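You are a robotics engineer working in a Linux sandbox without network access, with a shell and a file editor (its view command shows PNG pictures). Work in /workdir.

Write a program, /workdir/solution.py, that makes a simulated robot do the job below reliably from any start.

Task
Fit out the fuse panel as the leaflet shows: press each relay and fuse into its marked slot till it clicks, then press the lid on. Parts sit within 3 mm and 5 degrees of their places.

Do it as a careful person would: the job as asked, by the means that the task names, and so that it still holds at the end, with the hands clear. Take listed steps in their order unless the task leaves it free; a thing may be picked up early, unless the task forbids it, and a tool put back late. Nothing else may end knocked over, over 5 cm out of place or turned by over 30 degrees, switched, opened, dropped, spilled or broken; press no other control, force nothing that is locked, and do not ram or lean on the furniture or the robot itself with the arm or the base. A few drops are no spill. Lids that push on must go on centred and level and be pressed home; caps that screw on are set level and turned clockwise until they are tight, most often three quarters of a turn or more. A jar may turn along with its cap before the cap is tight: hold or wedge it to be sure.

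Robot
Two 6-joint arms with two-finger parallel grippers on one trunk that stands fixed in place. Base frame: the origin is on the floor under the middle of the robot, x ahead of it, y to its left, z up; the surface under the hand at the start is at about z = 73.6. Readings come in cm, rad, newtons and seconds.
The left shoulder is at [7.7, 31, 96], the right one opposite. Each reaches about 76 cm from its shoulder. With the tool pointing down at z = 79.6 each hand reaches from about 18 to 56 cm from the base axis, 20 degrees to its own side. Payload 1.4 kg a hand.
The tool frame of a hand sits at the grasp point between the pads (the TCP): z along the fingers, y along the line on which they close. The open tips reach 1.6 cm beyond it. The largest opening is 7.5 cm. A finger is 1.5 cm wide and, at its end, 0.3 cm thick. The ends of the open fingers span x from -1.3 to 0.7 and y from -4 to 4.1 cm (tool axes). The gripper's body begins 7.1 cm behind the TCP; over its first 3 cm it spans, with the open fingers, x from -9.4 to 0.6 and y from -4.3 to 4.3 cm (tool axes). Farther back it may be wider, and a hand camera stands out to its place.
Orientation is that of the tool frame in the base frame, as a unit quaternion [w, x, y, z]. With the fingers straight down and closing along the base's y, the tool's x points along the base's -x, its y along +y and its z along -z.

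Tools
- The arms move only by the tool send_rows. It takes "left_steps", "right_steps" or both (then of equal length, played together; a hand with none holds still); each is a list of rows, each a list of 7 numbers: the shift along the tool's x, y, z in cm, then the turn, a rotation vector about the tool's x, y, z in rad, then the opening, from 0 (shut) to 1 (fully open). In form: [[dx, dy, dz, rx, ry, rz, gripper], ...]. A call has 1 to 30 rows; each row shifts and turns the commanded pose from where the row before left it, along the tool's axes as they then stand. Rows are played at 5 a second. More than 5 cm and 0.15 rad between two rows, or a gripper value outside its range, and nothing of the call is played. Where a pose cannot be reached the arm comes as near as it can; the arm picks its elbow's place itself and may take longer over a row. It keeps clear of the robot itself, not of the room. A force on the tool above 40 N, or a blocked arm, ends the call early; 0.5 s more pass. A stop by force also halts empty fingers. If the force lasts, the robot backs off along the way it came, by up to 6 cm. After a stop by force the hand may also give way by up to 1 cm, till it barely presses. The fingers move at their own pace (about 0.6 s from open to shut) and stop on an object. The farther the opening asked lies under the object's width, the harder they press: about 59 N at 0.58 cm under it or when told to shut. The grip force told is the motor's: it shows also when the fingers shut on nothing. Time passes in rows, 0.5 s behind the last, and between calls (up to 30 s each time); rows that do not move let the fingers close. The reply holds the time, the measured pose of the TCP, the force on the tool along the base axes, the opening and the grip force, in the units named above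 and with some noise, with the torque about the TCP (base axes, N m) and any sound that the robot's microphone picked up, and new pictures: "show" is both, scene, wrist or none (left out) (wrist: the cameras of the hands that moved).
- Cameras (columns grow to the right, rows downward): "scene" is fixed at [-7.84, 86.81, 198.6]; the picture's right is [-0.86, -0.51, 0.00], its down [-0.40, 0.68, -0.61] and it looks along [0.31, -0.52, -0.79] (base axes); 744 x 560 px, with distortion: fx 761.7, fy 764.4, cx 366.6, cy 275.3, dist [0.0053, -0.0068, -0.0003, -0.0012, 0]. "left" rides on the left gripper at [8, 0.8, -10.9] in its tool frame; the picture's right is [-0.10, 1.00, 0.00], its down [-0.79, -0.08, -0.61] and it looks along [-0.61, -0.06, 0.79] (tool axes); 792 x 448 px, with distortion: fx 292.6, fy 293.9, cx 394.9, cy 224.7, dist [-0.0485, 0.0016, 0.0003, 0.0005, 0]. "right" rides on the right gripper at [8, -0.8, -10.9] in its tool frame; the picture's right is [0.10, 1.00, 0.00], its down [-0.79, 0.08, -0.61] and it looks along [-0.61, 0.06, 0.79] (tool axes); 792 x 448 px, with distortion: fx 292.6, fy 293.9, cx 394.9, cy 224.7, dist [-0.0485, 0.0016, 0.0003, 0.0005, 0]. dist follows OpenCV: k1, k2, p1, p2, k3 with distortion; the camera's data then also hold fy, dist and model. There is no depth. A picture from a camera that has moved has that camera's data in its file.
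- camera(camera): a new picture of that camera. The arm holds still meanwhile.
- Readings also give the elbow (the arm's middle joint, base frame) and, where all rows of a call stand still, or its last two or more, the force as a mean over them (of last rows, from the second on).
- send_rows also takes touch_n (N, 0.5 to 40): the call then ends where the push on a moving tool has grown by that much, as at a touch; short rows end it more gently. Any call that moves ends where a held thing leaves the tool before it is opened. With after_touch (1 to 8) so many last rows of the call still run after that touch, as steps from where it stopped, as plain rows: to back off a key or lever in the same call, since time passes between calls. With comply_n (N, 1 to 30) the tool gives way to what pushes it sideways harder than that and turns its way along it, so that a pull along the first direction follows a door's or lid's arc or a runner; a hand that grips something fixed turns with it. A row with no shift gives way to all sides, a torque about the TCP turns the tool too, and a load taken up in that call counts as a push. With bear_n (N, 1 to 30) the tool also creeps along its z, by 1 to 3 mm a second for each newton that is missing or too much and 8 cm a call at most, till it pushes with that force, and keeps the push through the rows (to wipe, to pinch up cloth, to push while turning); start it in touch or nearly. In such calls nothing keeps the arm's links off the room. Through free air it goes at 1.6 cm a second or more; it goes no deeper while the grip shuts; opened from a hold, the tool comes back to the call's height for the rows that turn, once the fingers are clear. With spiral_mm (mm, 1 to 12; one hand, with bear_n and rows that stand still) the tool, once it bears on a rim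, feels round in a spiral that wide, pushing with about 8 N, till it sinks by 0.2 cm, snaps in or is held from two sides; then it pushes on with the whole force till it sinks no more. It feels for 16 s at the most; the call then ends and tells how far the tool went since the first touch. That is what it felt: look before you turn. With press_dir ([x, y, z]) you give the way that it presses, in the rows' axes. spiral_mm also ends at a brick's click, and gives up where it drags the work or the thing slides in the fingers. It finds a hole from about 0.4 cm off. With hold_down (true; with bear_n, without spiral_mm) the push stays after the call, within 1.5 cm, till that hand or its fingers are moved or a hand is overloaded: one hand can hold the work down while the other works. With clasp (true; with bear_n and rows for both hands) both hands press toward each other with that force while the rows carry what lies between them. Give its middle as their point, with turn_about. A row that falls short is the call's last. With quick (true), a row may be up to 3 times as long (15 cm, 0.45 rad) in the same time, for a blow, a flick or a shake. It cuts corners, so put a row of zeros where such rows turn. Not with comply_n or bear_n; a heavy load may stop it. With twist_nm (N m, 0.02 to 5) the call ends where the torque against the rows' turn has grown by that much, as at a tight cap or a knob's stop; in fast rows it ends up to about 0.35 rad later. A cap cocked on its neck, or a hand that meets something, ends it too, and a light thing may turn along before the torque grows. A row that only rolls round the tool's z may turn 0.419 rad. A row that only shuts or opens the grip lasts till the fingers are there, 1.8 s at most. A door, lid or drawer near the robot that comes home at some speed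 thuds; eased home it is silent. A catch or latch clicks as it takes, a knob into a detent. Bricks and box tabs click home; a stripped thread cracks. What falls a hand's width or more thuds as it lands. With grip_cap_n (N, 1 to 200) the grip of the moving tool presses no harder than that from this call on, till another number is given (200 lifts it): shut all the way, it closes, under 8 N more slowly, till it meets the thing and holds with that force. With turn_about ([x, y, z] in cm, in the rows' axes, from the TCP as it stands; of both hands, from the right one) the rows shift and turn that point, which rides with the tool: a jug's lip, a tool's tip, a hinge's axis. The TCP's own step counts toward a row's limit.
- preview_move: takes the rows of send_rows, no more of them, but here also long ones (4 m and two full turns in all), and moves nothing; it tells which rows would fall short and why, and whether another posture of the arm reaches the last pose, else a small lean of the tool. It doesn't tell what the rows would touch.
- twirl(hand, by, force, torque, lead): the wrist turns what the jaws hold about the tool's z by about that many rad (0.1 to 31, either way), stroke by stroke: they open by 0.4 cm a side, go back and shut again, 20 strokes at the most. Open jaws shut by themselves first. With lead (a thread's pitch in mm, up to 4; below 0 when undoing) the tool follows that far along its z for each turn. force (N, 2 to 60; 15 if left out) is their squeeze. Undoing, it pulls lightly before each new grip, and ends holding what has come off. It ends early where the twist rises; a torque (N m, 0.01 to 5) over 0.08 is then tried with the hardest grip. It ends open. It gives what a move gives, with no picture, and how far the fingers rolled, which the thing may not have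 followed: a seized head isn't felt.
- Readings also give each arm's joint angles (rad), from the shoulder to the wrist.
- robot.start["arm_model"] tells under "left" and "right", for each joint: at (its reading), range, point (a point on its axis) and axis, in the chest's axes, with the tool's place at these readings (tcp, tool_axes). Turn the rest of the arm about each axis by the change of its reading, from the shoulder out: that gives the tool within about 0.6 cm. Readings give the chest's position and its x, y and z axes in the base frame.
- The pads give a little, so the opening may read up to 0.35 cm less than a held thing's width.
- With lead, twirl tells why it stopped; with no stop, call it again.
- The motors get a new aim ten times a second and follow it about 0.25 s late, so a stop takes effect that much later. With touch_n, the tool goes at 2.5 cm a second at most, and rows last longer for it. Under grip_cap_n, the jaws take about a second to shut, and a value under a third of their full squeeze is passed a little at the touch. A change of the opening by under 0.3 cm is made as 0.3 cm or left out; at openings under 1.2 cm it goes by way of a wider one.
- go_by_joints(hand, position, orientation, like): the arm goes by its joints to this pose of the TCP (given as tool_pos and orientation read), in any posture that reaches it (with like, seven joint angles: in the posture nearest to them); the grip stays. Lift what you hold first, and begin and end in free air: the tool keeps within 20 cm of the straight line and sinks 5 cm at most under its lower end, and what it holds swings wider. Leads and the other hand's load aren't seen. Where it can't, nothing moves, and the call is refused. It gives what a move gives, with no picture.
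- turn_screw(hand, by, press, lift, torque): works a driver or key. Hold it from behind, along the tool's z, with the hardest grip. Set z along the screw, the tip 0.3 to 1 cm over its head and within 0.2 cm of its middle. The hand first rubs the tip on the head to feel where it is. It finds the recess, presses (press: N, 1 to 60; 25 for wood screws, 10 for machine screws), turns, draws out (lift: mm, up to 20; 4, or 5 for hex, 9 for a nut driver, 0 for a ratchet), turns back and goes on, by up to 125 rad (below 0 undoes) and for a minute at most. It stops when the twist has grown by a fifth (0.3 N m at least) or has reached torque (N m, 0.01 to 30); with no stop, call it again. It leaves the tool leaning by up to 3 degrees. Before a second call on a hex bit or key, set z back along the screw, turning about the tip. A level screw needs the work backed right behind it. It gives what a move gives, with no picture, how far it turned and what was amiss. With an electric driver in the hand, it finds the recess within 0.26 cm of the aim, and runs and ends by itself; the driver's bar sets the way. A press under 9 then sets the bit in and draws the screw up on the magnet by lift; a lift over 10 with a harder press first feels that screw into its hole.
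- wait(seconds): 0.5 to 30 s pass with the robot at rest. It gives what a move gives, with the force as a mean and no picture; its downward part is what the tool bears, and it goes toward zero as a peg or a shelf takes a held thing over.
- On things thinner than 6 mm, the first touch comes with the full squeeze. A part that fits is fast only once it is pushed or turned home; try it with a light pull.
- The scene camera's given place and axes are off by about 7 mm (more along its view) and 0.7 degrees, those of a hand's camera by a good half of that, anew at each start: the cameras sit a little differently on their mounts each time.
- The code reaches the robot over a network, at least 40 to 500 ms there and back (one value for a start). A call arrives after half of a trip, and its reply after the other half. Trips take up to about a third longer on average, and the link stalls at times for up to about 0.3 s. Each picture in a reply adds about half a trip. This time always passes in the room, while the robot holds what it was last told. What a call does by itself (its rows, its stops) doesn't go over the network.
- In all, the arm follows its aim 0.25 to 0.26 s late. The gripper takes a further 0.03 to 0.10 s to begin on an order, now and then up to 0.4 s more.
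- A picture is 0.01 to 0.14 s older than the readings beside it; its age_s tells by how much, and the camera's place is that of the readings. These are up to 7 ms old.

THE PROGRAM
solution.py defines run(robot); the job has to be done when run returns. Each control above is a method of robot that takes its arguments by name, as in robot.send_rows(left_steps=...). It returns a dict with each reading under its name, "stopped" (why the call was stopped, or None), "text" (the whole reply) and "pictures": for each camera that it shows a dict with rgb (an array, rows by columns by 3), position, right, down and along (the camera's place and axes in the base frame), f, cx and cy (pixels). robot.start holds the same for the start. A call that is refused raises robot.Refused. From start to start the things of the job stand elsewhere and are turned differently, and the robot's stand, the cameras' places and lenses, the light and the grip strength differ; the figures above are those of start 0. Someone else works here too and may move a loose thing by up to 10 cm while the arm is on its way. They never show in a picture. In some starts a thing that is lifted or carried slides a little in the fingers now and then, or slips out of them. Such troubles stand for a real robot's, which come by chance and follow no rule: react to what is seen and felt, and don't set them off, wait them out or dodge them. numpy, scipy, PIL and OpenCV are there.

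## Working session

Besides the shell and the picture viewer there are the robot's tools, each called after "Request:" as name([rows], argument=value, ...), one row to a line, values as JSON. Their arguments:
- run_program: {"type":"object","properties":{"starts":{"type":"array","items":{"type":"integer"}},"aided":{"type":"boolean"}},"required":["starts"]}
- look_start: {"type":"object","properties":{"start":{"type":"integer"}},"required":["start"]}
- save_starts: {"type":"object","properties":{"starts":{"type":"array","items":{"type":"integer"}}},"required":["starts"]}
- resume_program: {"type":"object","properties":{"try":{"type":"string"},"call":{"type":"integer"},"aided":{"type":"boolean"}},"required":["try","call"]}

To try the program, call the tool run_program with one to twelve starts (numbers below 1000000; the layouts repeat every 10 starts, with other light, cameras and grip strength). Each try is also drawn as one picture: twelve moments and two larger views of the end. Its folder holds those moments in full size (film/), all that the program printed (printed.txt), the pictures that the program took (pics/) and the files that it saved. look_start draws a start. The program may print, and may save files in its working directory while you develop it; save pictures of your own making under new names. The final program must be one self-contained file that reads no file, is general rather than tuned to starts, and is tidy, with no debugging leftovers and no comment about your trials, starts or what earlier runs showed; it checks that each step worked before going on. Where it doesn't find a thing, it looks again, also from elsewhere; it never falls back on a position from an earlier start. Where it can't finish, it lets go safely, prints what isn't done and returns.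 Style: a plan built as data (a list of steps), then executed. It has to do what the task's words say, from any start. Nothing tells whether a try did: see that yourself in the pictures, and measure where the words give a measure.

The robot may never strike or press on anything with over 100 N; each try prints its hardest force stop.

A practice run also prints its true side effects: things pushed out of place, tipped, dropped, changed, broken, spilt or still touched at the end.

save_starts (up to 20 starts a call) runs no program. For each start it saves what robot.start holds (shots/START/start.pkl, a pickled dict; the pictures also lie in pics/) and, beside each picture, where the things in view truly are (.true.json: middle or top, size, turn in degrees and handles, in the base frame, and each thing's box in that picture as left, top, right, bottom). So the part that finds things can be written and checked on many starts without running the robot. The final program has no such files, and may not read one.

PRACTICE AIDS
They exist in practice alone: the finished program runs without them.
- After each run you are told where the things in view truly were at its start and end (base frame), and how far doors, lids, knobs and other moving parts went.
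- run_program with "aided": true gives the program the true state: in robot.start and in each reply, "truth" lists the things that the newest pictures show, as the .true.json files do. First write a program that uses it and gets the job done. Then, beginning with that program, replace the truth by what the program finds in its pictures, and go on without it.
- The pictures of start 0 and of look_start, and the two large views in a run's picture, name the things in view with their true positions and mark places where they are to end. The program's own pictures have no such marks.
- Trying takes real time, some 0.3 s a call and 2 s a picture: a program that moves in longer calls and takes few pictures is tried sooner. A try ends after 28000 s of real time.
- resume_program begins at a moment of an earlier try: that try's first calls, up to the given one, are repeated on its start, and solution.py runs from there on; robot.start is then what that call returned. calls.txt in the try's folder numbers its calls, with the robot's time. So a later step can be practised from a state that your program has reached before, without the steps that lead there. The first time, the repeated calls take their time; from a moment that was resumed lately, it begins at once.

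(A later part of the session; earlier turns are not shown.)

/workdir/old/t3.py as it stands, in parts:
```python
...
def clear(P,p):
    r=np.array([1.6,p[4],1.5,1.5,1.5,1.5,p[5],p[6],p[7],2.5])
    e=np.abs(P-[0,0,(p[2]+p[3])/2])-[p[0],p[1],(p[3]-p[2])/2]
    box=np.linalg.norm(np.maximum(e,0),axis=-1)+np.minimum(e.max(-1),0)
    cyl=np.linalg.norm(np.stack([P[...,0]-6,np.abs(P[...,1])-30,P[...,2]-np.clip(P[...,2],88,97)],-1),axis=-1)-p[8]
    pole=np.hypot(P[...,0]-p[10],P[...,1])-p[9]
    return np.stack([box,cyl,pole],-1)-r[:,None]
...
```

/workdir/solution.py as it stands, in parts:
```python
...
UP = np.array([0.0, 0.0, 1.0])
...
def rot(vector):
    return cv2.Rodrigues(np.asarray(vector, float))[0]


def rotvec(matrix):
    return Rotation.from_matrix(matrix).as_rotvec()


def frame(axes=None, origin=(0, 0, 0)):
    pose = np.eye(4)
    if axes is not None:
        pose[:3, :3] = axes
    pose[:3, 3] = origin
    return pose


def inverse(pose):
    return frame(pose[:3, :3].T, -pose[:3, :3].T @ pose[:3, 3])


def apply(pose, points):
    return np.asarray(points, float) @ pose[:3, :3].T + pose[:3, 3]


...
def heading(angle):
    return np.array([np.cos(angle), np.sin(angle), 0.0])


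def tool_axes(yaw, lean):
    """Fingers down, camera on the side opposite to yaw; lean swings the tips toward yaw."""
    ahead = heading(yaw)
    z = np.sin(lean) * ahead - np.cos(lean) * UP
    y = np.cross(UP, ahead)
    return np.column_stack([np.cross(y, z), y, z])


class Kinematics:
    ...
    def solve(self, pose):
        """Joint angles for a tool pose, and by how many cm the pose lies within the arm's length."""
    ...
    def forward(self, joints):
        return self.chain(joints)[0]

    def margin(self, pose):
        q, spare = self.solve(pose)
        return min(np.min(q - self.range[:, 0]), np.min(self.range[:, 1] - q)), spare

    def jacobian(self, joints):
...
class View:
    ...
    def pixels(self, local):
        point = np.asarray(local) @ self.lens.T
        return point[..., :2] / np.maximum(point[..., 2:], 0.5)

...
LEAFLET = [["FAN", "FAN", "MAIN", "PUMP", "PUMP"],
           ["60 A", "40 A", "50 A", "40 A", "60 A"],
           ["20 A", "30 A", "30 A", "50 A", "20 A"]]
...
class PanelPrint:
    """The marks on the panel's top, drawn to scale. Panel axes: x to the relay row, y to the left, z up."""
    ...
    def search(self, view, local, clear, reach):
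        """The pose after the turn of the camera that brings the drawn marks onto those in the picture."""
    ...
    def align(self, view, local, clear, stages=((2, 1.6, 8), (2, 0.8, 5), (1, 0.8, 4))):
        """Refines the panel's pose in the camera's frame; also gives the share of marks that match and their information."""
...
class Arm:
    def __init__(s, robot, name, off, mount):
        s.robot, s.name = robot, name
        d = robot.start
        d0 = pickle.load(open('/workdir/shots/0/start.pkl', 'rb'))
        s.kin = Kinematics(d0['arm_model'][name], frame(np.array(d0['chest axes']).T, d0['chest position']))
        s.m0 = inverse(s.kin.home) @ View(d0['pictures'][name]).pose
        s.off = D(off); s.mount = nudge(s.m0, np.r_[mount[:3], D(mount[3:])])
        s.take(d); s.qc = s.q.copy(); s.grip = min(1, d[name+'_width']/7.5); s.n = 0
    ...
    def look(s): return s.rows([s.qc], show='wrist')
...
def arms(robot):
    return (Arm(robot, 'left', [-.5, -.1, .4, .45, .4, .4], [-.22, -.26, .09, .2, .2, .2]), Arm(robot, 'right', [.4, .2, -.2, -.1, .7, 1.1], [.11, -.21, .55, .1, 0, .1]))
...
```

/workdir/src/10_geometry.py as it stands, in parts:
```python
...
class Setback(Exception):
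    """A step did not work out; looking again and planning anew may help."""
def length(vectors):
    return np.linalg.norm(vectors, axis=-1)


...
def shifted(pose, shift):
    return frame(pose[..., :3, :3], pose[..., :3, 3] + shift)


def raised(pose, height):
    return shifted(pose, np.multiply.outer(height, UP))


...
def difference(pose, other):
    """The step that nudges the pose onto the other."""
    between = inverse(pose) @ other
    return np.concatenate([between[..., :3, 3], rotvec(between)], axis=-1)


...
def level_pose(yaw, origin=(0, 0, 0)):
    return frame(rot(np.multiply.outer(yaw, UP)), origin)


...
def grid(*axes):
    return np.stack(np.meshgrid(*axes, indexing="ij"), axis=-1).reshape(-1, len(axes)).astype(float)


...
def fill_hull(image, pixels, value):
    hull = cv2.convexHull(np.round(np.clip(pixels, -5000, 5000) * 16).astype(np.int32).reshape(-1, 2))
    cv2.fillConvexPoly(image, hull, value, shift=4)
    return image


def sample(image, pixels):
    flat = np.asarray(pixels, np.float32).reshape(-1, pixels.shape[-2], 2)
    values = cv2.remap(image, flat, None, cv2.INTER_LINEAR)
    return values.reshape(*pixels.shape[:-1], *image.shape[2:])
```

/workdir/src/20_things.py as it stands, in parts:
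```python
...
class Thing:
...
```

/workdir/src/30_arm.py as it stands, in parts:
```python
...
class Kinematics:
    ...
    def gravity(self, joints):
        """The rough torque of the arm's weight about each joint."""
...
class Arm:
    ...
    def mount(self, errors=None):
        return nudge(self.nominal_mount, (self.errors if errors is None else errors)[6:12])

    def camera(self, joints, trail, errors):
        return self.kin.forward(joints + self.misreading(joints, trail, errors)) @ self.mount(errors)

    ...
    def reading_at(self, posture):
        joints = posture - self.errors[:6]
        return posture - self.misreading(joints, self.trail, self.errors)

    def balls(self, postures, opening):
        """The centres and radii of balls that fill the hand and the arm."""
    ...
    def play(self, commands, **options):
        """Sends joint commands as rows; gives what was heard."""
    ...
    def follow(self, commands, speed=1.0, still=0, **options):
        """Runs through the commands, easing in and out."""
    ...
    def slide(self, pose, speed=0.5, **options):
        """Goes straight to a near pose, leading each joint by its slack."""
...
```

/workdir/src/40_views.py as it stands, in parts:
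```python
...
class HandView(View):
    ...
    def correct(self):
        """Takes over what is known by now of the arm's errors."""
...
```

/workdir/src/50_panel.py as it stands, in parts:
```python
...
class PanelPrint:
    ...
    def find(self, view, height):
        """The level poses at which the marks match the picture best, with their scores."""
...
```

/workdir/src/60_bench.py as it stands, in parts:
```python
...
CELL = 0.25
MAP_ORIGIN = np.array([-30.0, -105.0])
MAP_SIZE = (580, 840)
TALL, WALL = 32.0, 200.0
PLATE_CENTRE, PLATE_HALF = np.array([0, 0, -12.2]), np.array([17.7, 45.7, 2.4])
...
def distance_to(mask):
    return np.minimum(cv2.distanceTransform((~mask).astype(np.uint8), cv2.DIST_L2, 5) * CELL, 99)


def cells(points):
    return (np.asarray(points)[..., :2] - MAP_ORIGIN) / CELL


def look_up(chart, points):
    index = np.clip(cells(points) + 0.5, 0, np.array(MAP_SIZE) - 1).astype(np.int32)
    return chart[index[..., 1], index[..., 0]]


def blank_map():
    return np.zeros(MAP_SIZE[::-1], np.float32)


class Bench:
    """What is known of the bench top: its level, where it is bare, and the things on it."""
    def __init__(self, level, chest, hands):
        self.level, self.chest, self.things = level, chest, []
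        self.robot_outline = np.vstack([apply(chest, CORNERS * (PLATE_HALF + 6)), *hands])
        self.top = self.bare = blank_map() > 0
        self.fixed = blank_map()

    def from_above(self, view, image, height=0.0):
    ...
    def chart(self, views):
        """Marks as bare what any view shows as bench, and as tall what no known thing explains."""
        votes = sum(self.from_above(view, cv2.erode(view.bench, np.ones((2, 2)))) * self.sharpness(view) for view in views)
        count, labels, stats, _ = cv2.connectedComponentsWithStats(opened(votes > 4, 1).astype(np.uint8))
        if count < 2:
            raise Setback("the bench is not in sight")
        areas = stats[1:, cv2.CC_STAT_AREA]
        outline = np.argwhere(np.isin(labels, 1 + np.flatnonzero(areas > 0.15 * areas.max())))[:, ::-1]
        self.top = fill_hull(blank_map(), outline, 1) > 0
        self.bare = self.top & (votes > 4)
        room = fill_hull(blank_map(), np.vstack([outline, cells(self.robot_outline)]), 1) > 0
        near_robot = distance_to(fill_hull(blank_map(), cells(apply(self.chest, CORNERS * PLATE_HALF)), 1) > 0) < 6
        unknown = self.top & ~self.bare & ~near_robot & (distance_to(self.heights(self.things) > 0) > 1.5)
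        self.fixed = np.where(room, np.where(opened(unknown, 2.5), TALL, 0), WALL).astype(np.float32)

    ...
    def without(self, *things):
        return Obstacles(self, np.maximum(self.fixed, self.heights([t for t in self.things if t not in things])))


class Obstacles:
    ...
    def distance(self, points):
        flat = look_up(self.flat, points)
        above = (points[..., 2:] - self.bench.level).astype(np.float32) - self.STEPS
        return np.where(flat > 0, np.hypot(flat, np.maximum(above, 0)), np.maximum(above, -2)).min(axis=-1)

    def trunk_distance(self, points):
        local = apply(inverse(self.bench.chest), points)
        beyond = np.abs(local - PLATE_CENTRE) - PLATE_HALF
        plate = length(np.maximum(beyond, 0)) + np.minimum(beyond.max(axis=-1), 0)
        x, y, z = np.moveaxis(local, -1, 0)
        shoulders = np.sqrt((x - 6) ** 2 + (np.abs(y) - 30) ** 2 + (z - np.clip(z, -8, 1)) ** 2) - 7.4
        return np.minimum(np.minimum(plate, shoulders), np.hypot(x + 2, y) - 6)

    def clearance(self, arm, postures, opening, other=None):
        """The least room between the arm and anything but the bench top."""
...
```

```bash
cd /workdir && cat > src/80_moving.py <<'E'
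# ---------------------------------------------------------------- moving about

START_HEIGHT = 23.0


class Mover:
    """Takes the hands from place to place, clear of everything known."""

    def __init__(self, robot):
        self.robot = robot
        self.arms = [Arm(robot, name) for name in ("left", "right")]
        self.random = np.random.default_rng(0)
        chest = frame(np.transpose(robot.start["chest axes"]), robot.start["chest position"])
        hands = [apply(arm.pose, CORNERS * 12) for arm in self.arms]
        self.bench = Bench(np.mean([arm.pose[2, 3] for arm in self.arms]) - START_HEIGHT, chest, hands)
        self.parking = {arm: self.drawn_in(arm, arm.joints[0]) for arm in self.arms}

    def drawn_in(self, arm, swing):
        place = arm.kin.base * [1, 1, 0] + 19 * heading(swing) + (self.bench.level + 28) * UP
        return arm.kin.solve(frame(tool_axes(swing, 0.0), place))[0]

    def partner(self, arm):
        return self.arms[arm is self.arms[0]]

    def partner_balls(self, arm, parked=True):
        other = self.partner(arm)
        posture = self.parking[other] if parked else other.posture
        centres, radii = other.balls(posture, other.opening)
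        hand = apply(other.kin.forward(posture), [[0, 0, -2], [-4.4, 0, -8], [7, 0, -11.5]])
        return np.vstack([hand, centres[radii > 3.5]]), np.append([6, 7.5, 4], radii[radii > 3.5])

    def park(self, arm):
        if np.abs(arm.posture - self.parking[arm]).max() > 0.1:
            self.travel(arm, self.parking[arm], alone=False)

    def route(self, arm, goal, obstacles):
        """Postures that lead to the goal: up, across by way of a free posture, and down."""
        kin, start = arm.kin, arm.posture
        other = self.partner_balls(arm, parked=False)
        ends = kin.forward(np.array([start, goal]))
        lifted = kin.solve(raised(ends[:, None], np.array([0, 3, 6, 10, 15, 22])))[0]
        first, last = np.repeat(lifted[0], 6, axis=0), np.tile(lifted[1], (6, 1))
        best = (np.inf, np.inf, None)
        for spread in (0, 0.15, 0.15, 0.3, 0.3, 0.3, 0.3, 0.5, 0.5, 0.5, 0.5, 0.5, 0.7, 0.7, 0.7, 0.7):
            middle = (first + last) / 2 + spread * self.random.normal(size=first.shape)
            inner = [np.clip(posture, kin.low + 0.08, kin.high - 0.08) for posture in (first, middle, last)]
            corners = np.array(np.broadcast_arrays(start, *inner, goal))
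            way = np.vstack([np.linspace(a, b, n) for a, b, n in zip(corners, corners[1:], (6, 16, 16, 6))])
            tool = kin.forward(way)
            centres, radii = arm.balls(way, arm.width)
            room = np.minimum(obstacles.clearance(arm, way, max(arm.width, arm.opening), other),
                              (centres[..., 2] - radii).min(axis=-1) - self.bench.level)
            cost = np.abs(np.diff(corners, axis=0) * [1.5, 1.5, 1, 1, 1, 0.7]).max(axis=-1).sum(axis=0)
            if arm.load:
                load = apply(tool @ arm.hold, arm.load.shape.points)
                gaps = [obstacles.distance(load), obstacles.trunk_distance(load), load[..., 2] - self.bench.level]
                room = np.minimum(room, np.min(gaps, axis=(0, -1)))
                cost += 3 * (look_up(self.bench.inland, tool[..., :3, 3]) < 6).mean(axis=0)
            moved = [length(centres - centres[end]).min(axis=-1) for end in (0, -1)]
            wanted = np.minimum(np.minimum(room[0] + 0.25 * moved[0], room[-1] + 0.25 * moved[1]) - 0.2, 2.5)
            lack = np.maximum(wanted - room, 0).max(axis=0)
            cost += 4 * lack + 20 * np.maximum(np.minimum(wanted, 0.8) - room, 0).max(axis=0)
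            choice = cost.argmin()
            if cost[choice] < best[0]:
                best = cost[choice], lack[choice], corners[1:, choice]
            if best[1] < 0.3:
                break
        if best[1] > 2:
            raise Setback(f"the {arm.name} arm has no free way")
        return best[2]

    def travel(self, arm, goal, beside=None, alone=True, **options):
        if alone:
            self.park(self.partner(arm))
        postures = self.route(arm, goal, self.bench.without(arm.load, beside))
        arm.follow(arm.reading_at(postures), **options)
E
cat > src/82_looking.py <<'E'
# ---------------------------------------------------------------- looking

SIGHTING_NOISE = np.array([0.04, 0.04, 0.06, 0.0016, 0.0016, 0.0016])
PANEL_MARKS = grid(np.linspace(-5.5, 5.5, 5), np.linspace(-10, 10, 7), [0])


class Observer(Mover):
    """Finds the things on the bench, and learns the arms' errors from pictures of the panel."""

    def __init__(self, robot):
        super().__init__(robot)
        self.views = [arm.look() for arm in self.arms]
        self.open_view = dict(zip(self.arms, self.views))
        self.layout = LEAFLET
        self.marks = PanelPrint(self.layout)
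        self.panel = None

    def look_from(self, arm, posture, alone=True):
        arm.opening = FULL_OPENING
        self.travel(arm, posture, alone=alone, still=1, show="wrist")
        return arm.look()

    def find_panel(self):
        for lean, yaws in ((0.5, (-0.5, 0.5)), (0.2, (0.9, 0.0, -0.9))):
            for arm, yaw in product(self.arms, yaws):
                place = arm.kin.base * [1, 1, 0] + 27 * heading(arm.kin.rest[0]) + (self.bench.level + 32) * UP
                posture, spare = arm.kin.solve(frame(tool_axes(yaw, lean), place))
                if arm.kin.margin(posture, spare) > 0.05:
                    self.views.append(self.look_from(arm, posture, alone=False))
            height = self.bench.level + PANEL_HEIGHT
            guesses = [(score, pose, view) for view in self.views for score, pose in self.marks.find(view, height)]
            for _, pose, view in sorted(guesses, key=lambda guess: -guess[0])[:5]:
                if self.sight(view, pose, 20):
                    self.panel = Thing("panel", PANEL, pose)
                    self.bench.things.append(self.panel)
                    for other in self.views:
                        self.sight(other, pose, 70)
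                    self.calibrate()
                    self.bench.chart(self.views)
                    return
        raise Setback("the panel is not in sight")

    def sight(self, view, pose, reach):
        """Measures the panel's pose in the view's camera, if enough of it shows."""
        local = inverse(view.pose) @ pose
        if sample(view.clear, view.pixels(apply(local, PANEL_MARKS))).mean() > 0.6:
            fits = [self.marks.align(view, trial, view.clear) for trial in self.marks.search(view, local, view.clear, reach)[:2]]
            local, share, information = max(fits, key=lambda fit: fit[1])
            if share > 0.75:
                spread = np.linalg.inv(information + 1e-3 * np.eye(6)) + np.diag(SIGHTING_NOISE ** 2)
                view.sighting = local, np.linalg.inv(np.linalg.cholesky(spread))
        return view.sighting is not None

    def calibrate(self):
        """Finds the arms' errors and the panel's pose that agree best with all sightings."""
        groups = []
        for arm in self.arms:
            seen = [(view.joints, view.trail, *view.sighting) for view in self.views if view.arm is arm and view.sighting]
            groups.append([np.array(column) for column in zip(*seen)])

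        def misfit(values):
            terms = [values[4:]]
            for arm, group, errors in zip(self.arms, groups, values[4:].reshape(2, -1) * ERROR_SPREAD):
                if group:
                    joints, trail, local, weight = group
                    off = difference(level_pose(values[3], values[:3]), arm.camera(joints, trail, errors) @ local)
                    off = (weight @ off[..., None])[..., 0]
                    terms.append((off / (1 + (off ** 2).sum(axis=1, keepdims=True) / 25) ** 0.3).ravel())
            return np.concatenate(terms)

        first = np.concatenate([self.panel.place, rotvec(self.panel.pose)[2:], *(arm.errors / ERROR_SPREAD for arm in self.arms)])
        values = least_squares(misfit, first, x_scale="jac", max_nfev=40).x
        self.panel.pose = level_pose(values[3], values[:3])
        self.bench.level = values[2] - PANEL_HEIGHT
        for arm, errors in zip(self.arms, values[4:].reshape(2, -1) * ERROR_SPREAD):
            arm.errors = errors
        for view in self.views:
            view.correct()

    def vantages(self, arm, heights, count=5000):
        """Postures of all sorts that keep the hand well clear, at the given heights over the bench."""
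        draw = self.random.uniform
        swing = draw(-1.7, 1.7, count)
        place = arm.kin.base * [1, 1, 0] + draw(10, 62, (count, 1)) * heading(swing)
        pose = frame(tool_axes(swing + draw(-1.9, 1.9, count), draw(-0.8, 1.0, count)), place)
        pose = raised(pose @ frame(rot(np.outer(draw(-0.25, 0.25, count), [1, 0, 0]))), self.bench.level + draw(*heights, count))
        postures, spare = arm.kin.solve(pose)
        postures = postures[arm.kin.margin(postures, spare) > 0.12]
        return postures[self.bench.without().clearance(arm, postures, FULL_OPENING, self.partner_balls(arm)) > 3.5]

    def visibility(self, arm, postures, points):
        """How many pixels a level square cm at each point would get, and how steeply it would be seen."""
        view, cameras = self.open_view[arm], arm.kin.forward(postures) @ arm.mount()
        local = apply(inverse(cameras), points)
        shown = sample(cv2.erode(view.clear, np.ones((15, 15)), borderValue=0), view.pixels(local)) * (local[..., 2] > 8)
        rays = cameras[:, None, :3, 3] - points
        plate = apply(self.bench.chest, PLATE_CENTRE) + PLATE_HALF * UP
        crossing = points + rays * (plate[2] - points[:, 2:]) / rays[..., 2:]
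        shown *= np.any(np.abs(crossing - plate)[..., :2] > PLATE_HALF[:2], axis=-1)
        steep = rays[..., 2] / length(rays)
        return shown * steep * (view.lens[0, 0] / length(rays)) ** 2, steep

    def visit(self, stops):
        """Takes a picture at each (arm, posture), always going on to the nearest."""
        stops, views = list(stops), []
        while stops:
            last = views[-1].arm if views else None
            ways = [np.abs(posture - arm.posture).max() + 9 * (arm is not last) for arm, posture in stops]
            arm, posture = stops.pop(int(np.argmin(ways)))
            try:
                views.append(self.look_from(arm, posture))
            except Setback:
                continue
        return views

    def scan(self, points, count, heights=(20, 36)):
        """Pictures that together show the points from above and from different sides."""
        stops, worth, eyes = [], [], []
        for arm in self.arms:
            postures = self.vantages(arm, heights)[:500]
            if len(postures):
                density, steep = self.visibility(arm, postures, points)
                stops += [(arm, posture) for posture in postures]
                worth.append(np.sqrt(np.minimum(density / 120, 1)) * steep)
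                eyes.append(apply(arm.kin.forward(postures), arm.mount()[:3, 3]))
        if not stops:
            raise Setback("there is no room to look around")
        worth, eyes, need, chosen = np.vstack(worth), np.vstack(eyes), np.ones(len(points)), []
        for _ in range(count):
            best = np.argmax(worth ** 2 @ need)
            chosen.append(stops[best])
            need *= 1 - 0.85 * worth[best] ** 2
            worth *= np.minimum(length(eyes - eyes[best]) / 14, 1)[:, None]
        return self.visit(chosen)

    def bench_points(self):
        points = apply(self.panel.pose, grid(np.arange(-32, 25, 4), np.arange(-60, 61, 4), [-PANEL_HEIGHT]))
        return points[look_up(self.bench.top, points)]

    def survey(self):
        views = self.scan(self.bench_points(), 9)
        self.views += views
        for view in views:
            self.sight(view, self.panel.pose, 50)
        self.calibrate()
        self.bench.chart(self.views)

    def learn_errors(self):
        """Looks at the panel from those postures that tell the most about each arm."""
        stops = []
        for arm in self.arms:
            postures = self.vantages(arm, (9, 26), 20000)
            density = self.visibility(arm, postures, apply(self.panel.pose, PANEL_MARKS))[0]
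            worth = np.minimum(density.mean(axis=1) / 130, 1) * ((density > 0).mean(axis=1) > 0.8)
            order = np.argsort(-worth)[:300]
            postures, worth = postures[order], worth[order]
            seen = [inverse(arm.camera(postures, 0, errors)) @ self.panel.pose
                    for errors in np.vstack([0 * ERROR_SPREAD, 0.01 * np.diag(ERROR_SPREAD)])]
            slopes = np.stack([difference(seen[0], other) * 100 / SIGHTING_NOISE for other in seen[1:]], axis=-1)
            gains = np.swapaxes(slopes, 1, 2) @ slopes * worth[:, None, None] ** 3
            known = np.eye(len(ERROR_SPREAD))
            for _ in range(9):
                best = np.linalg.slogdet(known + gains)[1].argmax()
                known = known + gains[best]
                gains[best] = 0
                stops.append((arm, postures[best]))
        views = self.visit(stops)
        self.views += views
        for view in views:
            self.sight(view, self.panel.pose, 40)
        self.calibrate()
E
python3 - <<'E'
import re
p='/workdir/src/60_bench.py';s=open(p).read()
s=s.replace("        self.fixed = blank_map()\n","        self.fixed = self.inland = blank_map()\n")
s=s.replace("""        near_robot = distance_to(fill_hull(blank_map(), cells(apply(self.chest, CORNERS * PLATE_HALF)), 1) > 0) < 6
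        unknown = self.top & ~self.bare & ~near_robot &""","""        plate = fill_hull(blank_map(), cells(apply(self.chest, CORNERS * PLATE_HALF)), 1) > 0
        self.inland = distance_to(plate | ~self.top)
        unknown = self.top & ~self.bare & (distance_to(plate) > 6) &""")
open(p,'w').write(s)
E
cat > src/zz_dev.py <<'E'
# ---- DEV
import pickle, time, traceback, functools
np.set_printoptions(precision=2, suppress=True, linewidth=220)
LOGF = open('log.txt', 'w')
CALLS = []
def log(*a): print(f'[{len(CALLS)} {CALLS[-1][1].get("clock", 0) if CALLS else 0:.0f}s]', *a, file=LOGF, flush=True)
class Spy:
    def __init__(s, robot): s.r = robot; s.start = robot.start; s.Refused = robot.Refused
    def send_rows(s, **kw):
        r = s.r.send_rows(**kw)
        CALLS.append((kw, {k: v for k, v in r.items() if k != 'pictures'}))
        extra = [l for l in r['text'].split('\n') if not l.startswith(('left_', 'right_', 'chest', 'clock', 'left joints', 'right joints'))]
        if r['stopped'] or extra: log('  !!', r['stopped'], extra)
        return r
    def __getattr__(s, n): return getattr(s.r, n)
VIEWS = []; MOVES = []
def after(cls, name):
    def deco(f):
        old = getattr(cls, name)
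        @functools.wraps(old)
        def new(*a, **k):
            r = old(*a, **k)
            try: f(r, *a, **k)
            except Exception: log('hook', traceback.format_exc())
            return r
        setattr(cls, name, new)
    return deco
@after(HandView, '__init__')
def _(r, v, picture, arm):
    v.call = len(CALLS)
    VIEWS.append(dict(call=v.call, arm=arm.name, trail=v.trail, width=v.width, errors=arm.errors.copy(), load=arm.load and arm.load.kind, hold=arm.hold))
@after(Arm, 'play')
def _(r, arm, commands, **k): MOVES.append((len(CALLS), arm.name, np.array(commands), arm.joints))
@after(Observer, 'sight')
def _(r, s, v, pose, reach): log('sight', v.call, v.arm.name, r and difference(pose, v.pose @ v.sighting[0]) * [1, 1, 1, 57, 57, 57])
@after(Observer, 'calibrate')
def _(r, s):
    off = np.array([difference(s.panel.pose, v.pose @ v.sighting[0]) for v in s.views if v.sighting]) * [1, 1, 1, 57, 57, 57]
    log('calib', len(off), s.panel.place, np.degrees(rotvec(s.panel.pose)[2:]), 'rms', np.sqrt((off ** 2).mean(0)))
    for a in s.arms: log('    ', a.errors[:6] * 57.3, a.errors[6:9], a.errors[9:12] * 57.3, (a.errors[12:18] * 1e3).round(1), (a.errors[18:] * 1e3).round(1))
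@after(Setback, '__init__')
def _(r, e, *a): log('SETBACK', *a)
real_run = run
def run(robot):
    t = time.time()
    try: real_run(Spy(robot))
    except Exception: log(traceback.format_exc()); print(traceback.format_exc()[-400:])
    log('real', time.time() - t, 'cpu', time.process_time())
    pickle.dump(dict(start=robot.start, calls=CALLS, views=VIEWS, moves=MOVES), open('log.pkl', 'wb'))
E
cat > ex8.py <<'E'
def run(robot):
    o = Observer(robot)
    o.find_panel(); o.survey(); o.learn_errors()
    o.bench.chart(o.views)
    arm = o.views[-1].arm
    q = o.vantages(arm, (16, 22)); P = arm.kin.forward(q)
    q = q[np.argmax(length(P[:, :3, 3] - arm.kin.base) - 30 * np.abs(P[:, 2, 2] + .6) - 60 * (q[:, 2] < .8))]
    o.travel(arm, q); P0 = arm.kin.forward(q)
    for mode in ('slide', 'dither', 'dither2'):
        for k in range(4):
            P = shifted(P0, o.random.uniform(-1.2, 1.2, 3)); e = []; bias = 0
            for i in range(3):
                if mode == 'slide': arm.slide(P)
                else:
                    g = arm.aim(P) + bias
                    amp = np.array([0, 0, 2.5, -2.1, 1.8, -1.5, 1.2, -.9, .6, 0] if mode == 'dither' else [0, 0, 2, 2, -1.6, -1.6, 1.2, 1.2, -.8, -.8, 0])
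                    arm.play(list(g + np.outer(amp, JOINT_SLACK * [1, 1, -1, -1, 1, 1])))
                    bias = bias + (arm.aim(P) - arm.joints) * .8
                e.append(arm.pose[:3, 3] - P[:3, 3])
            log(mode, *e)
E
cat > build.py <<'E'
import sys,glob
files=[f for f in sorted(glob.glob('/workdir/src/[0-9]*.py'))]+[a for a in sys.argv[1:] if a.endswith('.py')]
if 'dev' in sys.argv: files.append('/workdir/src/zz_dev.py')
s='\n\n\n'.join(open(f).read().strip('\n') for f in files)+'\n'
compile(s,'solution.py','exec'); open('/workdir/solution.py','w').write(s); print(len(s.splitlines()),'lines')
E
cat > dev.py <<'E'
import json,pickle,sys,glob,time
for f in sorted(glob.glob('/workdir/src/[0-9]*.py')): exec(compile(open(f).read(),f,'exec'))
np.set_printoptions(precision=2,suppress=True,linewidth=200)
def picture(p):
    d=json.load(open(p+'.json')); d['rgb']=cv2.imread(p+'.png')[...,::-1]; return d
class Fake:
    def __init__(s,start): s.start=start
def shot(n): return Fake(pickle.load(open(f'/workdir/shots/{n}/start.pkl','rb')))
def tile(ims,cols,out='/workdir/v/m.png'):
    h=max(i.shape[0] for i in ims);w=max(i.shape[1] for i in ims)
    M=np.zeros(((len(ims)+cols-1)//cols*h,cols*w,3),np.uint8)
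    for k,i in enumerate(ims): M[k//cols*h:k//cols*h+i.shape[0],k%cols*w:k%cols*w+i.shape[1]]=np.clip(i if i.ndim==3 else i[...,None],0,255)
    cv2.imwrite(out,M[...,::-1])
E
cat > t1.py <<'E'
from dev import *
ims=[]
for s in (0,1,4,6):
    o=Observer(shot(s))
    for a,v in zip(o.arms,o.views):
        print(s,a.kin.rest,a.kin.signs,a.kin.low,a.kin.high,difference(a.kin.home,a.kin.forward(a.kin.rest))*100,(v.joints-a.joints)*1e3)
        t=time.time();f=o.marks.find(v,o.bench.level+4); print('   ',[(round(b,1),p[:3,3],rotvec(p)[2:]*57.3) for b,p in f],o.sight(v,f[0][1],20),time.time()-t)
        ims.append(v.rgb+(1-v.clear[...,None])*[90,0,0]+v.bench[...,None]*[0,0,50])
q=a.kin.rest+.2;J=a.kin.jacobian(q);print(J-np.transpose([(a.kin.forward(q+1e-5*e)-a.kin.forward(q))[:3,3]/1e-5 for e in np.eye(6)]),a.kin.gravity(q))
t=time.time();print(o.route(a,o.parking[a],o.bench.without()),time.time()-t, a.balls(a.kin.rest,7)[0][-8:])
tile(ims[:4],2)
E
python3 t1.py
```

```text
0 [0.54 0.09 1.55 1.5  0.01 0.53] [-1.  1.  1.  1.  1. -1.] [-3.02 -1.54 -0.21 -1.3  -1.54 -2.06] [2.58 2.06 2.81 1.78 1.54 2.06] [-0. -0.  0.  0.  0.  0.] [-0.58 -1.02  0.25 -0.05  0.47 -0.38]
    [(34.3, array([50.4 ,  8.4 , 77.53]), array([5.])), (21.4, array([50.8 ,  4.  , 77.53]), array([0.]))] True 0.48215746879577637
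0 [0.55 0.29 1.3  1.54 0.01 0.55] [ 1.  1.  1.  1. -1.  1.] [-2.58 -1.54 -0.21 -1.3  -1.54 -2.06] [3.02 2.06 2.81 1.78 1.54 2.06] [ 0. -0.  0.  0.  0.  0.] [-0.23 -0.02 -0.32  0.25  0.67 -1.05]
    [(17.1, array([49.6 , 22.4 , 77.53]), array([0.])), (16.8, array([48.  , 22.8 , 77.53]), array([15.]))] False 0.4860563278198242
1 [-0.91  0.58  0.83  1.72  0.   -0.9 ] [-1.  1.  1.  1.  1. -1.] [-3.02 -1.54 -0.2  -1.3  -1.54 -2.06] [2.58 2.06 2.81 1.78 1.54 2.06] [-0.  0.  0.  0. -0. -0.] [ 0.35 -0.8   1.04  0.41 -0.87 -0.33]
    [(17.5, array([ 45.6 , -40.4 ,  81.49]), array([-55.])), (16.5, array([ 49.6 , -38.  ,  81.49]), array([-60.]))] False 0.47347140312194824
1 [-0.27 -0.1   1.48  1.75  0.   -0.28] [ 1.  1.  1.  1. -1.  1.] [-2.58 -1.54 -0.21 -1.3  -1.54 -2.06] [3.02 2.06 2.81 1.78 1.54 2.06] [-0. -0.  0. -0. -0. -0.] [ 0.92 -0.44  0.33 -0.24  0.24  0.04]
    [(33.4, array([ 51.2 , -34.8 ,  81.49]), array([-55.])), (26.8, array([ 51.2 , -34.8 ,  81.49]), array([-60.]))] True 0.45650577545166016
4 [1.03 0.03 1.4  1.7  0.01 1.03] [-1.  1.  1.  1.  1. -1.] [-3.02 -1.54 -0.21 -1.3  -1.54 -2.06] [2.58 2.06 2.81 1.78 1.54 2.06] [-0. -0. -0. -0.  0. -0.] [ 0.51  0.64 -0.2  -0.46  0.4  -0.23]
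    [(25.3, array([30.8 , 57.2 , 80.82]), array([60.])), (17.6, array([27.6 , 59.2 , 80.82]), array([55.]))] True 0.4455587863922119
4 [ 0.9   0.57  0.85  1.71 -0.    0.9 ] [ 1.  1.  1.  1. -1.  1.] [-2.58 -1.54 -0.21 -1.3  -1.54 -2.06] [3.02 2.06 2.81 1.78 1.54 2.06] [-0. -0.  0. -0. -0.  0.] [ 0.41 -0.04  0.03 -0.28 -0.06 -0.86]
    [(12.9, array([58.  , 67.6 , 80.82]), array([-30.])), (11.9, array([38.8 , 47.6 , 80.82]), array([55.]))] False 0.4463469982147217
6 [0.17 0.13 1.54 1.48 0.02 0.17] [-1.  1.  1.  1.  1. -1.] [-3.02 -1.54 -0.21 -1.3  -1.54 -2.06] [2.58 2.06 2.81 1.78 1.54 2.06] [-0.  0. -0. -0.  0.  0.] [-0.1  -0.17  0.08 -0.54  0.15 -0.27]
    [(29.5, array([ 54.4 , -17.2 ,  77.01]), array([-5.])), (23.3, array([ 54.4 , -17.2 ,  77.01]), array([-10.]))] True 0.4491307735443115
6 [-0.3   0.19  1.45  1.5   0.01 -0.3 ] [ 1.  1.  1.  1. -1.  1.] [-2.58 -1.54 -0.2  -1.3  -1.54 -2.06] [3.02 2.06 2.81 1.78 1.54 2.06] [-0. -0.  0. -0. -0. -0.] [-0.53 -0.46 -0.34  0.3   0.38 -0.29]
    [(17.2, array([52.  , -0.4 , 77.01]), array([-5.])), (17.1, array([ 37.6 , -49.6 ,  77.01]), array([-10.]))] False 0.4619293212890625
[[ 0.  0.  0. -0. -0. -0.]
 [ 0. -0. -0.  0.  0. -0.]
 [ 0. -0. -0. -0. -0.  0.]] [ 0.    6.52  3.54 -0.76 -0.07 -0.01]
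[[-0.3   0.19  1.45  1.5   0.01 -0.3 ]
 [-0.3   0.02  1.52  1.59  0.   -0.15]
 [-0.3  -0.14  1.6   1.69  0.   -0.  ]
 [-0.3  -0.14  1.6   1.69  0.   -0.  ]] 0.05684399604797363 [[ 41.96 -41.05 112.91]
 [ 10.25 -31.32 108.98]
 [ 11.42 -31.68 115.47]
 [ 12.59 -32.04 121.95]
 [ 19.81 -34.25 121.45]
 [ 28.24 -36.84 120.86]
 [ 36.66 -39.42 120.28]
 [ 36.7  -39.43 112.88]]
```

View /workdir/v/m.png

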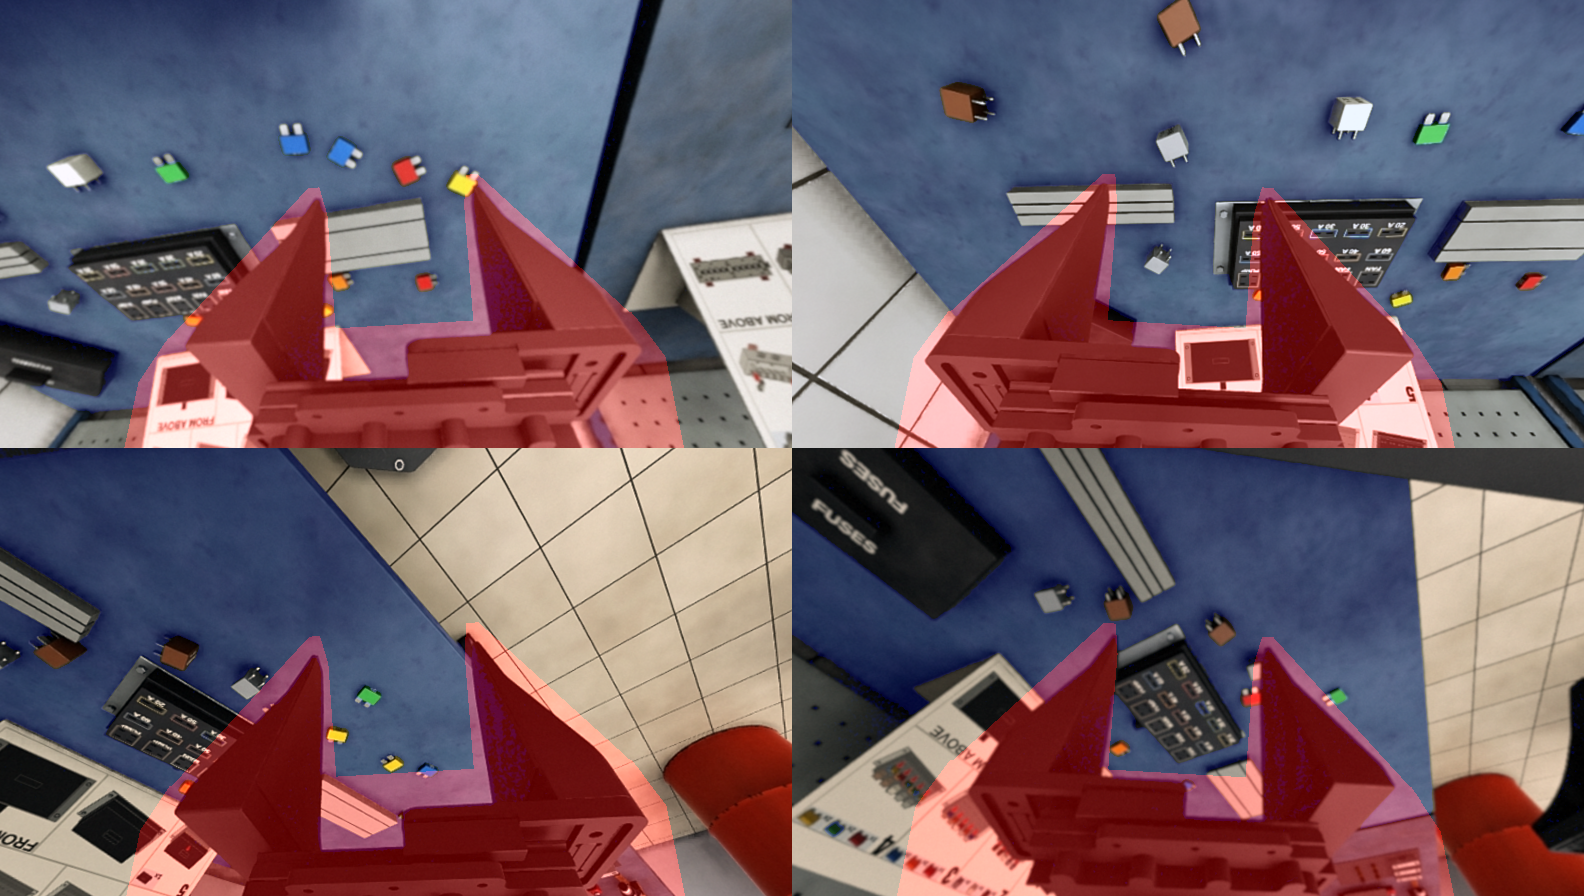

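```bash
cd /workdir && python3 - <<'E'
from dev import *
for s in range(20):
    d=shot(s).start; T=json.load(open(f'shots/{s}/pics/000_scene.true.json'))['things']
    z=min(t['foot_top_z'][0] for t in T); print(s,z,[round(d[h+'_tool_pos'][2]-z,1) for h in('left','right')],end=' | ')
E
sed -i 's/np.mean(\[arm.pose\[2, 3\] for arm in self.arms\]) - START_HEIGHT/min(arm.pose[2, 3] for arm in self.arms) - START_HEIGHT/' src/80_moving.py
sed -i 's/\[-30.0, -105.0\]/[-45.0, -115.0]/; s/MAP_SIZE = (580, 840)/MAP_SIZE = (640, 920)/' src/60_bench.py
sed -i 's/swing = draw(-1.7, 1.7, count)/swing = draw(-2.1, 2.1, count)/' src/82_looking.py
python3 build.py ex8.py dev
```

```text
0 73.6 [22.8, 23.0] | 1 75.0 [23.1, 27.9] | 2 74.3 [26.4, 26.1] | 3 73.4 [27.3, 25.4] | 4 74.7 [27.2, 23.0] | 5 73.3 [26.9, 22.9] | 6 73.2 [22.6, 23.0] | 7 73.7 [26.4, 28.8] | 8 74.4 [23.1, 23.0] | 9 73.9 [28.0, 22.9] | 10 73.1 [22.8, 23.0] | 11 73.8 [23.0, 26.0] | 12 75.0 [22.8, 23.0] | 13 73.0 [23.1, 29.3] | 14 74.1 [23.0, 23.0] | 15 74.4 [26.6, 23.0] | 16 74.3 [22.9, 23.0] | 17 73.2 [23.0, 27.6] | 18 73.7 [23.0, 28.4] | 19 74.2 [22.9, 22.9] | 1042 lines
```

Request:
run_program(starts=[0], aided=true)

```text
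start 0: the program ran to its end; ended at 202 s after 72 calls; force stops 0; side effects: none; picture: runs/010_start0/film.png
truly, at the start (base frame, cm): relay middle [37.2, -12.6, 75.0], turned 27.0 degrees; relay middle [54.8, -14.0, 75.0], turned 147.0 degrees; relay middle [32.6, 5.9, 75.0], turned 5.0 degrees; relay middle [34.0, -34.1, 75.0], turned 79.0 degrees; relay middle [25.9, -12.4, 75.0], turned 34.0 degrees; maxi fuse middle [33.1, 38.6, 74.0], turned -39.0 degrees; maxi fuse middle [62.8, 4.3, 74.0], turned 76.0 degrees; maxi fuse middle [35.8, 46.2, 74.0], turned 20.0 degrees; maxi fuse middle [55.1, 33.9, 74.0], turned 12.0 degrees; maxi fuse middle [30.8, 32.9, 74.0], turned 89.0 degrees; maxi fuse middle [62.3, 28.4, 74.0], turned 125.0 degrees; maxi fuse middle [64.8, 20.3, 74.0], turned -127.0 degrees; maxi fuse middle [33.1, 16.4, 74.0], turned 99.0 degrees; maxi fuse middle [56.4, 48.1, 74.0], turned 10.0 degrees; maxi fuse middle [37.9, 53.0, 74.0], turned 59.0 degrees; fuse panel lid middle [71.6, -31.2, 77.1], turned 52.0 degrees
truly, at the end (base frame, cm): relay middle [37.2, -12.6, 75.0], turned 27.0 degrees; relay middle [54.8, -14.0, 75.0], turned 147.0 degrees; relay middle [32.6, 5.9, 75.0], turned 5.0 degrees; relay middle [34.0, -34.1, 75.0], turned 79.0 degrees; maxi fuse middle [33.1, 38.6, 74.0], turned -39.0 degrees; maxi fuse middle [62.8, 4.3, 74.0], turned 76.0 degrees; maxi fuse middle [35.8, 46.2, 74.0], turned 20.0 degrees; maxi fuse middle [55.1, 33.9, 74.0], turned 12.0 degrees; maxi fuse middle [30.8, 32.9, 74.0], turned 89.0 degrees; maxi fuse middle [62.3, 28.4, 74.0], turned 125.0 degrees; maxi fuse middle [64.8, 20.3, 74.0], turned -127.0 degrees; maxi fuse middle [33.1, 16.4, 74.0], turned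 99.0 degrees; maxi fuse middle [56.4, 48.1, 74.0], turned 10.0 degrees; maxi fuse middle [37.9, 53.0, 74.0], turned 59.0 degrees; fuse panel lid middle [71.6, -31.2, 77.1], turned 52.0 degrees; fuse panel leaflet middle [81.2, 11.9, 86.9], turned -79.0 degrees
```

```bash
cd /workdir; cat runs/010_start0/log.txt; ls runs/010_start0/pics | head
```

```text
[4 12s] sight 1 left [ 0.02 -0.21 -0.12  0.96 -0.74  0.13]
[4 12s] sight 0 left [-0.36 -0.28  0.03  0.7  -0.41  0.17]
[4 12s] sight 0 right False
[4 12s] sight 1 left [ 0.02 -0.21 -0.12  0.96 -0.74  0.13]
[4 12s] sight 2 left False
[4 12s] sight 3 right [-1.24 -0.07  0.32 -0.11  0.61  2.02]
[4 12s] sight 4 right [-0.83 -0.24  0.56 -0.12  0.03  2.13]
[4 12s] calib 4 [50.75  7.85 77.82] [5.95] rms [0.02 0.03 0.02 0.02 0.04 0.02]
[4 12s]      [ 0.04  0.21  0.01  0.42 -0.39 -0.65] [-0.1   0.09 -0.12] [-0.04 -0.03 -0.04] [ 0.   0.1  0.   0.   0.1 -0. ] [-2.8  0.3  0.   0.7  1.8  1.8]
[4 12s]      [-0.15  0.15  0.19 -0.5  -0.48  0.91] [ 0.06 -0.02  0.17] [0.04 0.02 0.08] [ 0.  -0.3  0.4  0.  -0.   0. ] [ 1.1  0.2  0.2 -0.6 -0.3  0.8]
[15 51s] sight 6 right False
[15 51s] sight 7 right False
[15 51s] sight 8 right [-0.02  0.1  -0.04  0.07  0.33  0.13]
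[15 51s] sight 10 left False
[15 51s] sight 11 left False
[15 51s] sight 12 left False
[15 51s] sight 13 left [-0.4  -0.76  0.01 -1.14  0.52 -0.51]
[15 51s] sight 14 left False
[15 51s] sight 15 left [-0.76 -0.81 -0.14 -0.87  1.21 -0.18]
[15 51s] calib 7 [50.28  8.64 77.92] [6.88] rms [0.04 0.06 0.05 0.1  0.68 0.09]
[15 51s]      [ 0.99 -0.74  0.26  1.09  0.53 -0.69] [-0.   -0.36 -0.34] [-0.89 -0.27 -0.27] [-0.   1.8  0.1 -0.1 -0.8 -0. ] [-2.3 -0.9  0.3 -3.1 -1.1 -2.6]
[15 51s]      [ 0.71  0.29  0.22 -0.71 -0.55  0.83] [0.11 0.11 0.13] [0.22 0.03 0.06] [ 0.  -0.4  0.1 -0.3 -0.1  0. ] [ 2.   0.4  0.3 -1.1 -0.9  2.5]
[35 111s] sight 16 left [ 0.07 -0.02 -0.09  0.36  1.71  0.12]
[35 111s] sight 17 left [ 0.58  0.2  -0.09  0.01  1.09  0.34]
[35 111s] sight 18 left [ 0.42  0.24 -0.32 -0.16  1.51 -0.24]
[35 111s] sight 19 left [ 0.17 -0.09 -0.3  -0.65 -0.03 -0.22]
[35 111s] sight 20 left [ 0.44  0.24 -0.25 -0.47 -0.62  0.45]
[35 111s] sight 21 left [ 0.4   0.24 -0.24 -0.59 -0.46  0.19]
[35 111s] sight 22 left [ 0.24 -0.16 -0.26 -0.08 -0.67 -0.43]
[35 111s] sight 23 left [ 0.29  0.17 -0.12  0.27 -0.57  0.31]
[35 111s] sight 24 left [ 0.12 -0.14 -0.23 -0.74 -0.68 -0.25]
[35 111s] sight 27 right [ 0.13 -0.15  0.23  0.47 -0.44 -0.03]
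[35 111s] sight 28 right [ 0.09 -0.15  0.3   0.35 -0.52 -0.15]
[35 111s] sight 29 right [-0.13 -0.19  0.27  0.19 -0.45 -0.27]
[35 111s] sight 30 right [-0.21 -0.07  0.27  0.36 -0.34 -0.35]
[35 111s] sight 31 right [-0.11 -0.04  0.39  0.48 -0.43 -0.37]
[35 111s] sight 32 right [ 0.05  0.01  0.29  0.46 -0.42 -0.12]
[35 111s] sight 33 right [-0.04 -0.28  0.23  0.48 -0.62 -0.08]
[35 111s] sight 34 right [-0.12 -0.08  0.14 -0.1   0.24  0.07]
[35 111s] sight 35 right [ 0.17  0.05  0.45  0.42 -0.23 -0.1 ]
[35 111s] calib 25 [50.47  8.23 77.85] [6.43] rms [0.06 0.07 0.15 0.25 0.27 0.11]
[35 111s]      [ 0.47 -0.93  1.08  0.86  0.36 -0.76] [-0.14 -0.1  -0.16] [-0.13  0.16  0.11] [ 0.   1.8 -3.3  4.1 -1.6  0.1] [ 2.1 -1.1  1.3  1.6 -0.1 -1.2]
[35 111s]      [ 0.44 -0.37  0.63 -0.38 -0.69  0.89] [ 0.14 -0.05  0.43] [0.23 0.09 0.09] [ 0.   0.9 -2.   1.9  1.5  0. ] [ 2.2 -0.5  0.8  3.7  1.2  3.1]
[39 125s] slide [0.01 0.17 0.03] [-0.01 -0.09 -0.17] [ 0.03 -0.13 -0.13]
[42 128s] slide [-0.02 -0.03 -0.3 ] [0.05 0.14 0.09] [-0.1   0.16 -0.01]
[45 132s] slide [ 0.11 -0.04  0.01] [ 0.13 -0.11  0.17] [ 0.01 -0.05 -0.19]
[48 136s] slide [-0.12  0.04 -0.26] [-0.06  0.14  0.04] [ 0.06 -0.01 -0.08]
[51 144s] dither [0.05 0.04 0.04] [ 0.04 -0.05 -0.06] [ 0.03 -0.1  -0.07]
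[54 152s] dither [ 0.04 -0.04  0.18] [ 0.04  0.05 -0.21] [-0.02  0.07  0.02]
[57 160s] dither [ 0.04  0.2  -0.02] [-0.06 -0.12 -0.33] [-0.01 -0.22  0.1 ]
[60 168s] dither [-0.1  -0.08 -0.15] [0.   0.14 0.03] [-0.11  0.04 -0.2 ]
[63 176s] dither2 [-0.17 -0.2  -0.21] [-0.02 -0.02 -0.12] [0.12 0.04 0.03]
[66 184s] dither2 [-0.2   0.27  0.  ] [-0.05 -0.25 -0.31] [ 0.05 -0.09 -0.19]
[69 193s] dither2 [ 0.19 -0.19 -0.16] [-0.22  0.15 -0.05] [-0.09  0.16  0.01]
[72 202s] dither2 [-0.2   0.27  0.03] [-0.05 -0.34 -0.28] [ 0.09 -0.08  0.13]
[72 202s] real 158.1011016368866 cpu 16.79831118
000_left.json
000_left.png
000_right.json
000_right.png
000_scene.json
000_scene.png
001_left.json
001_left.png
002_left.json
002_left.png
```

```bash
cd /workdir && python3 - <<'E'
p='/workdir/src/80_moving.py';s=open(p).read()
s=s.replace("START_HEIGHT = 23.0","BENCH_UNDER_CHEST = 22.0").replace("min(arm.pose[2, 3] for arm in self.arms) - START_HEIGHT","chest[2, 3] - BENCH_UNDER_CHEST")
open(p,'w').write(s)
p='/workdir/src/82_looking.py';s=open(p).read()
s=s.replace("for lean, yaws in ((0.5, (-0.5, 0.5)), (0.2, (0.9, 0.0, -0.9))):","for lean, yaws, offsets in ((0.5, (-0.5, 0.5), (0,)), (0.2, (1.1, 0.0, -1.1), (-6, -3, 0, 3, 6))):")
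s=s.replace("""            height = self.bench.level + PANEL_HEIGHT
            guesses = [(score, pose, view) for view in self.views for score, pose in self.marks.find(view, height)]
""","""            guesses = [(score, pose, view) for view, offset in product(self.views, offsets)
                       for score, pose in self.marks.find(view, self.bench.level + PANEL_HEIGHT + offset)]
""")
open(p,'w').write(s)
E
cat > ex8.py <<'E'
def run(robot):
    o = Observer(robot)
    o.find_panel(); o.survey(); o.learn_errors()
E
python3 build.py ex8.py dev
```

```text
1025 lines
```

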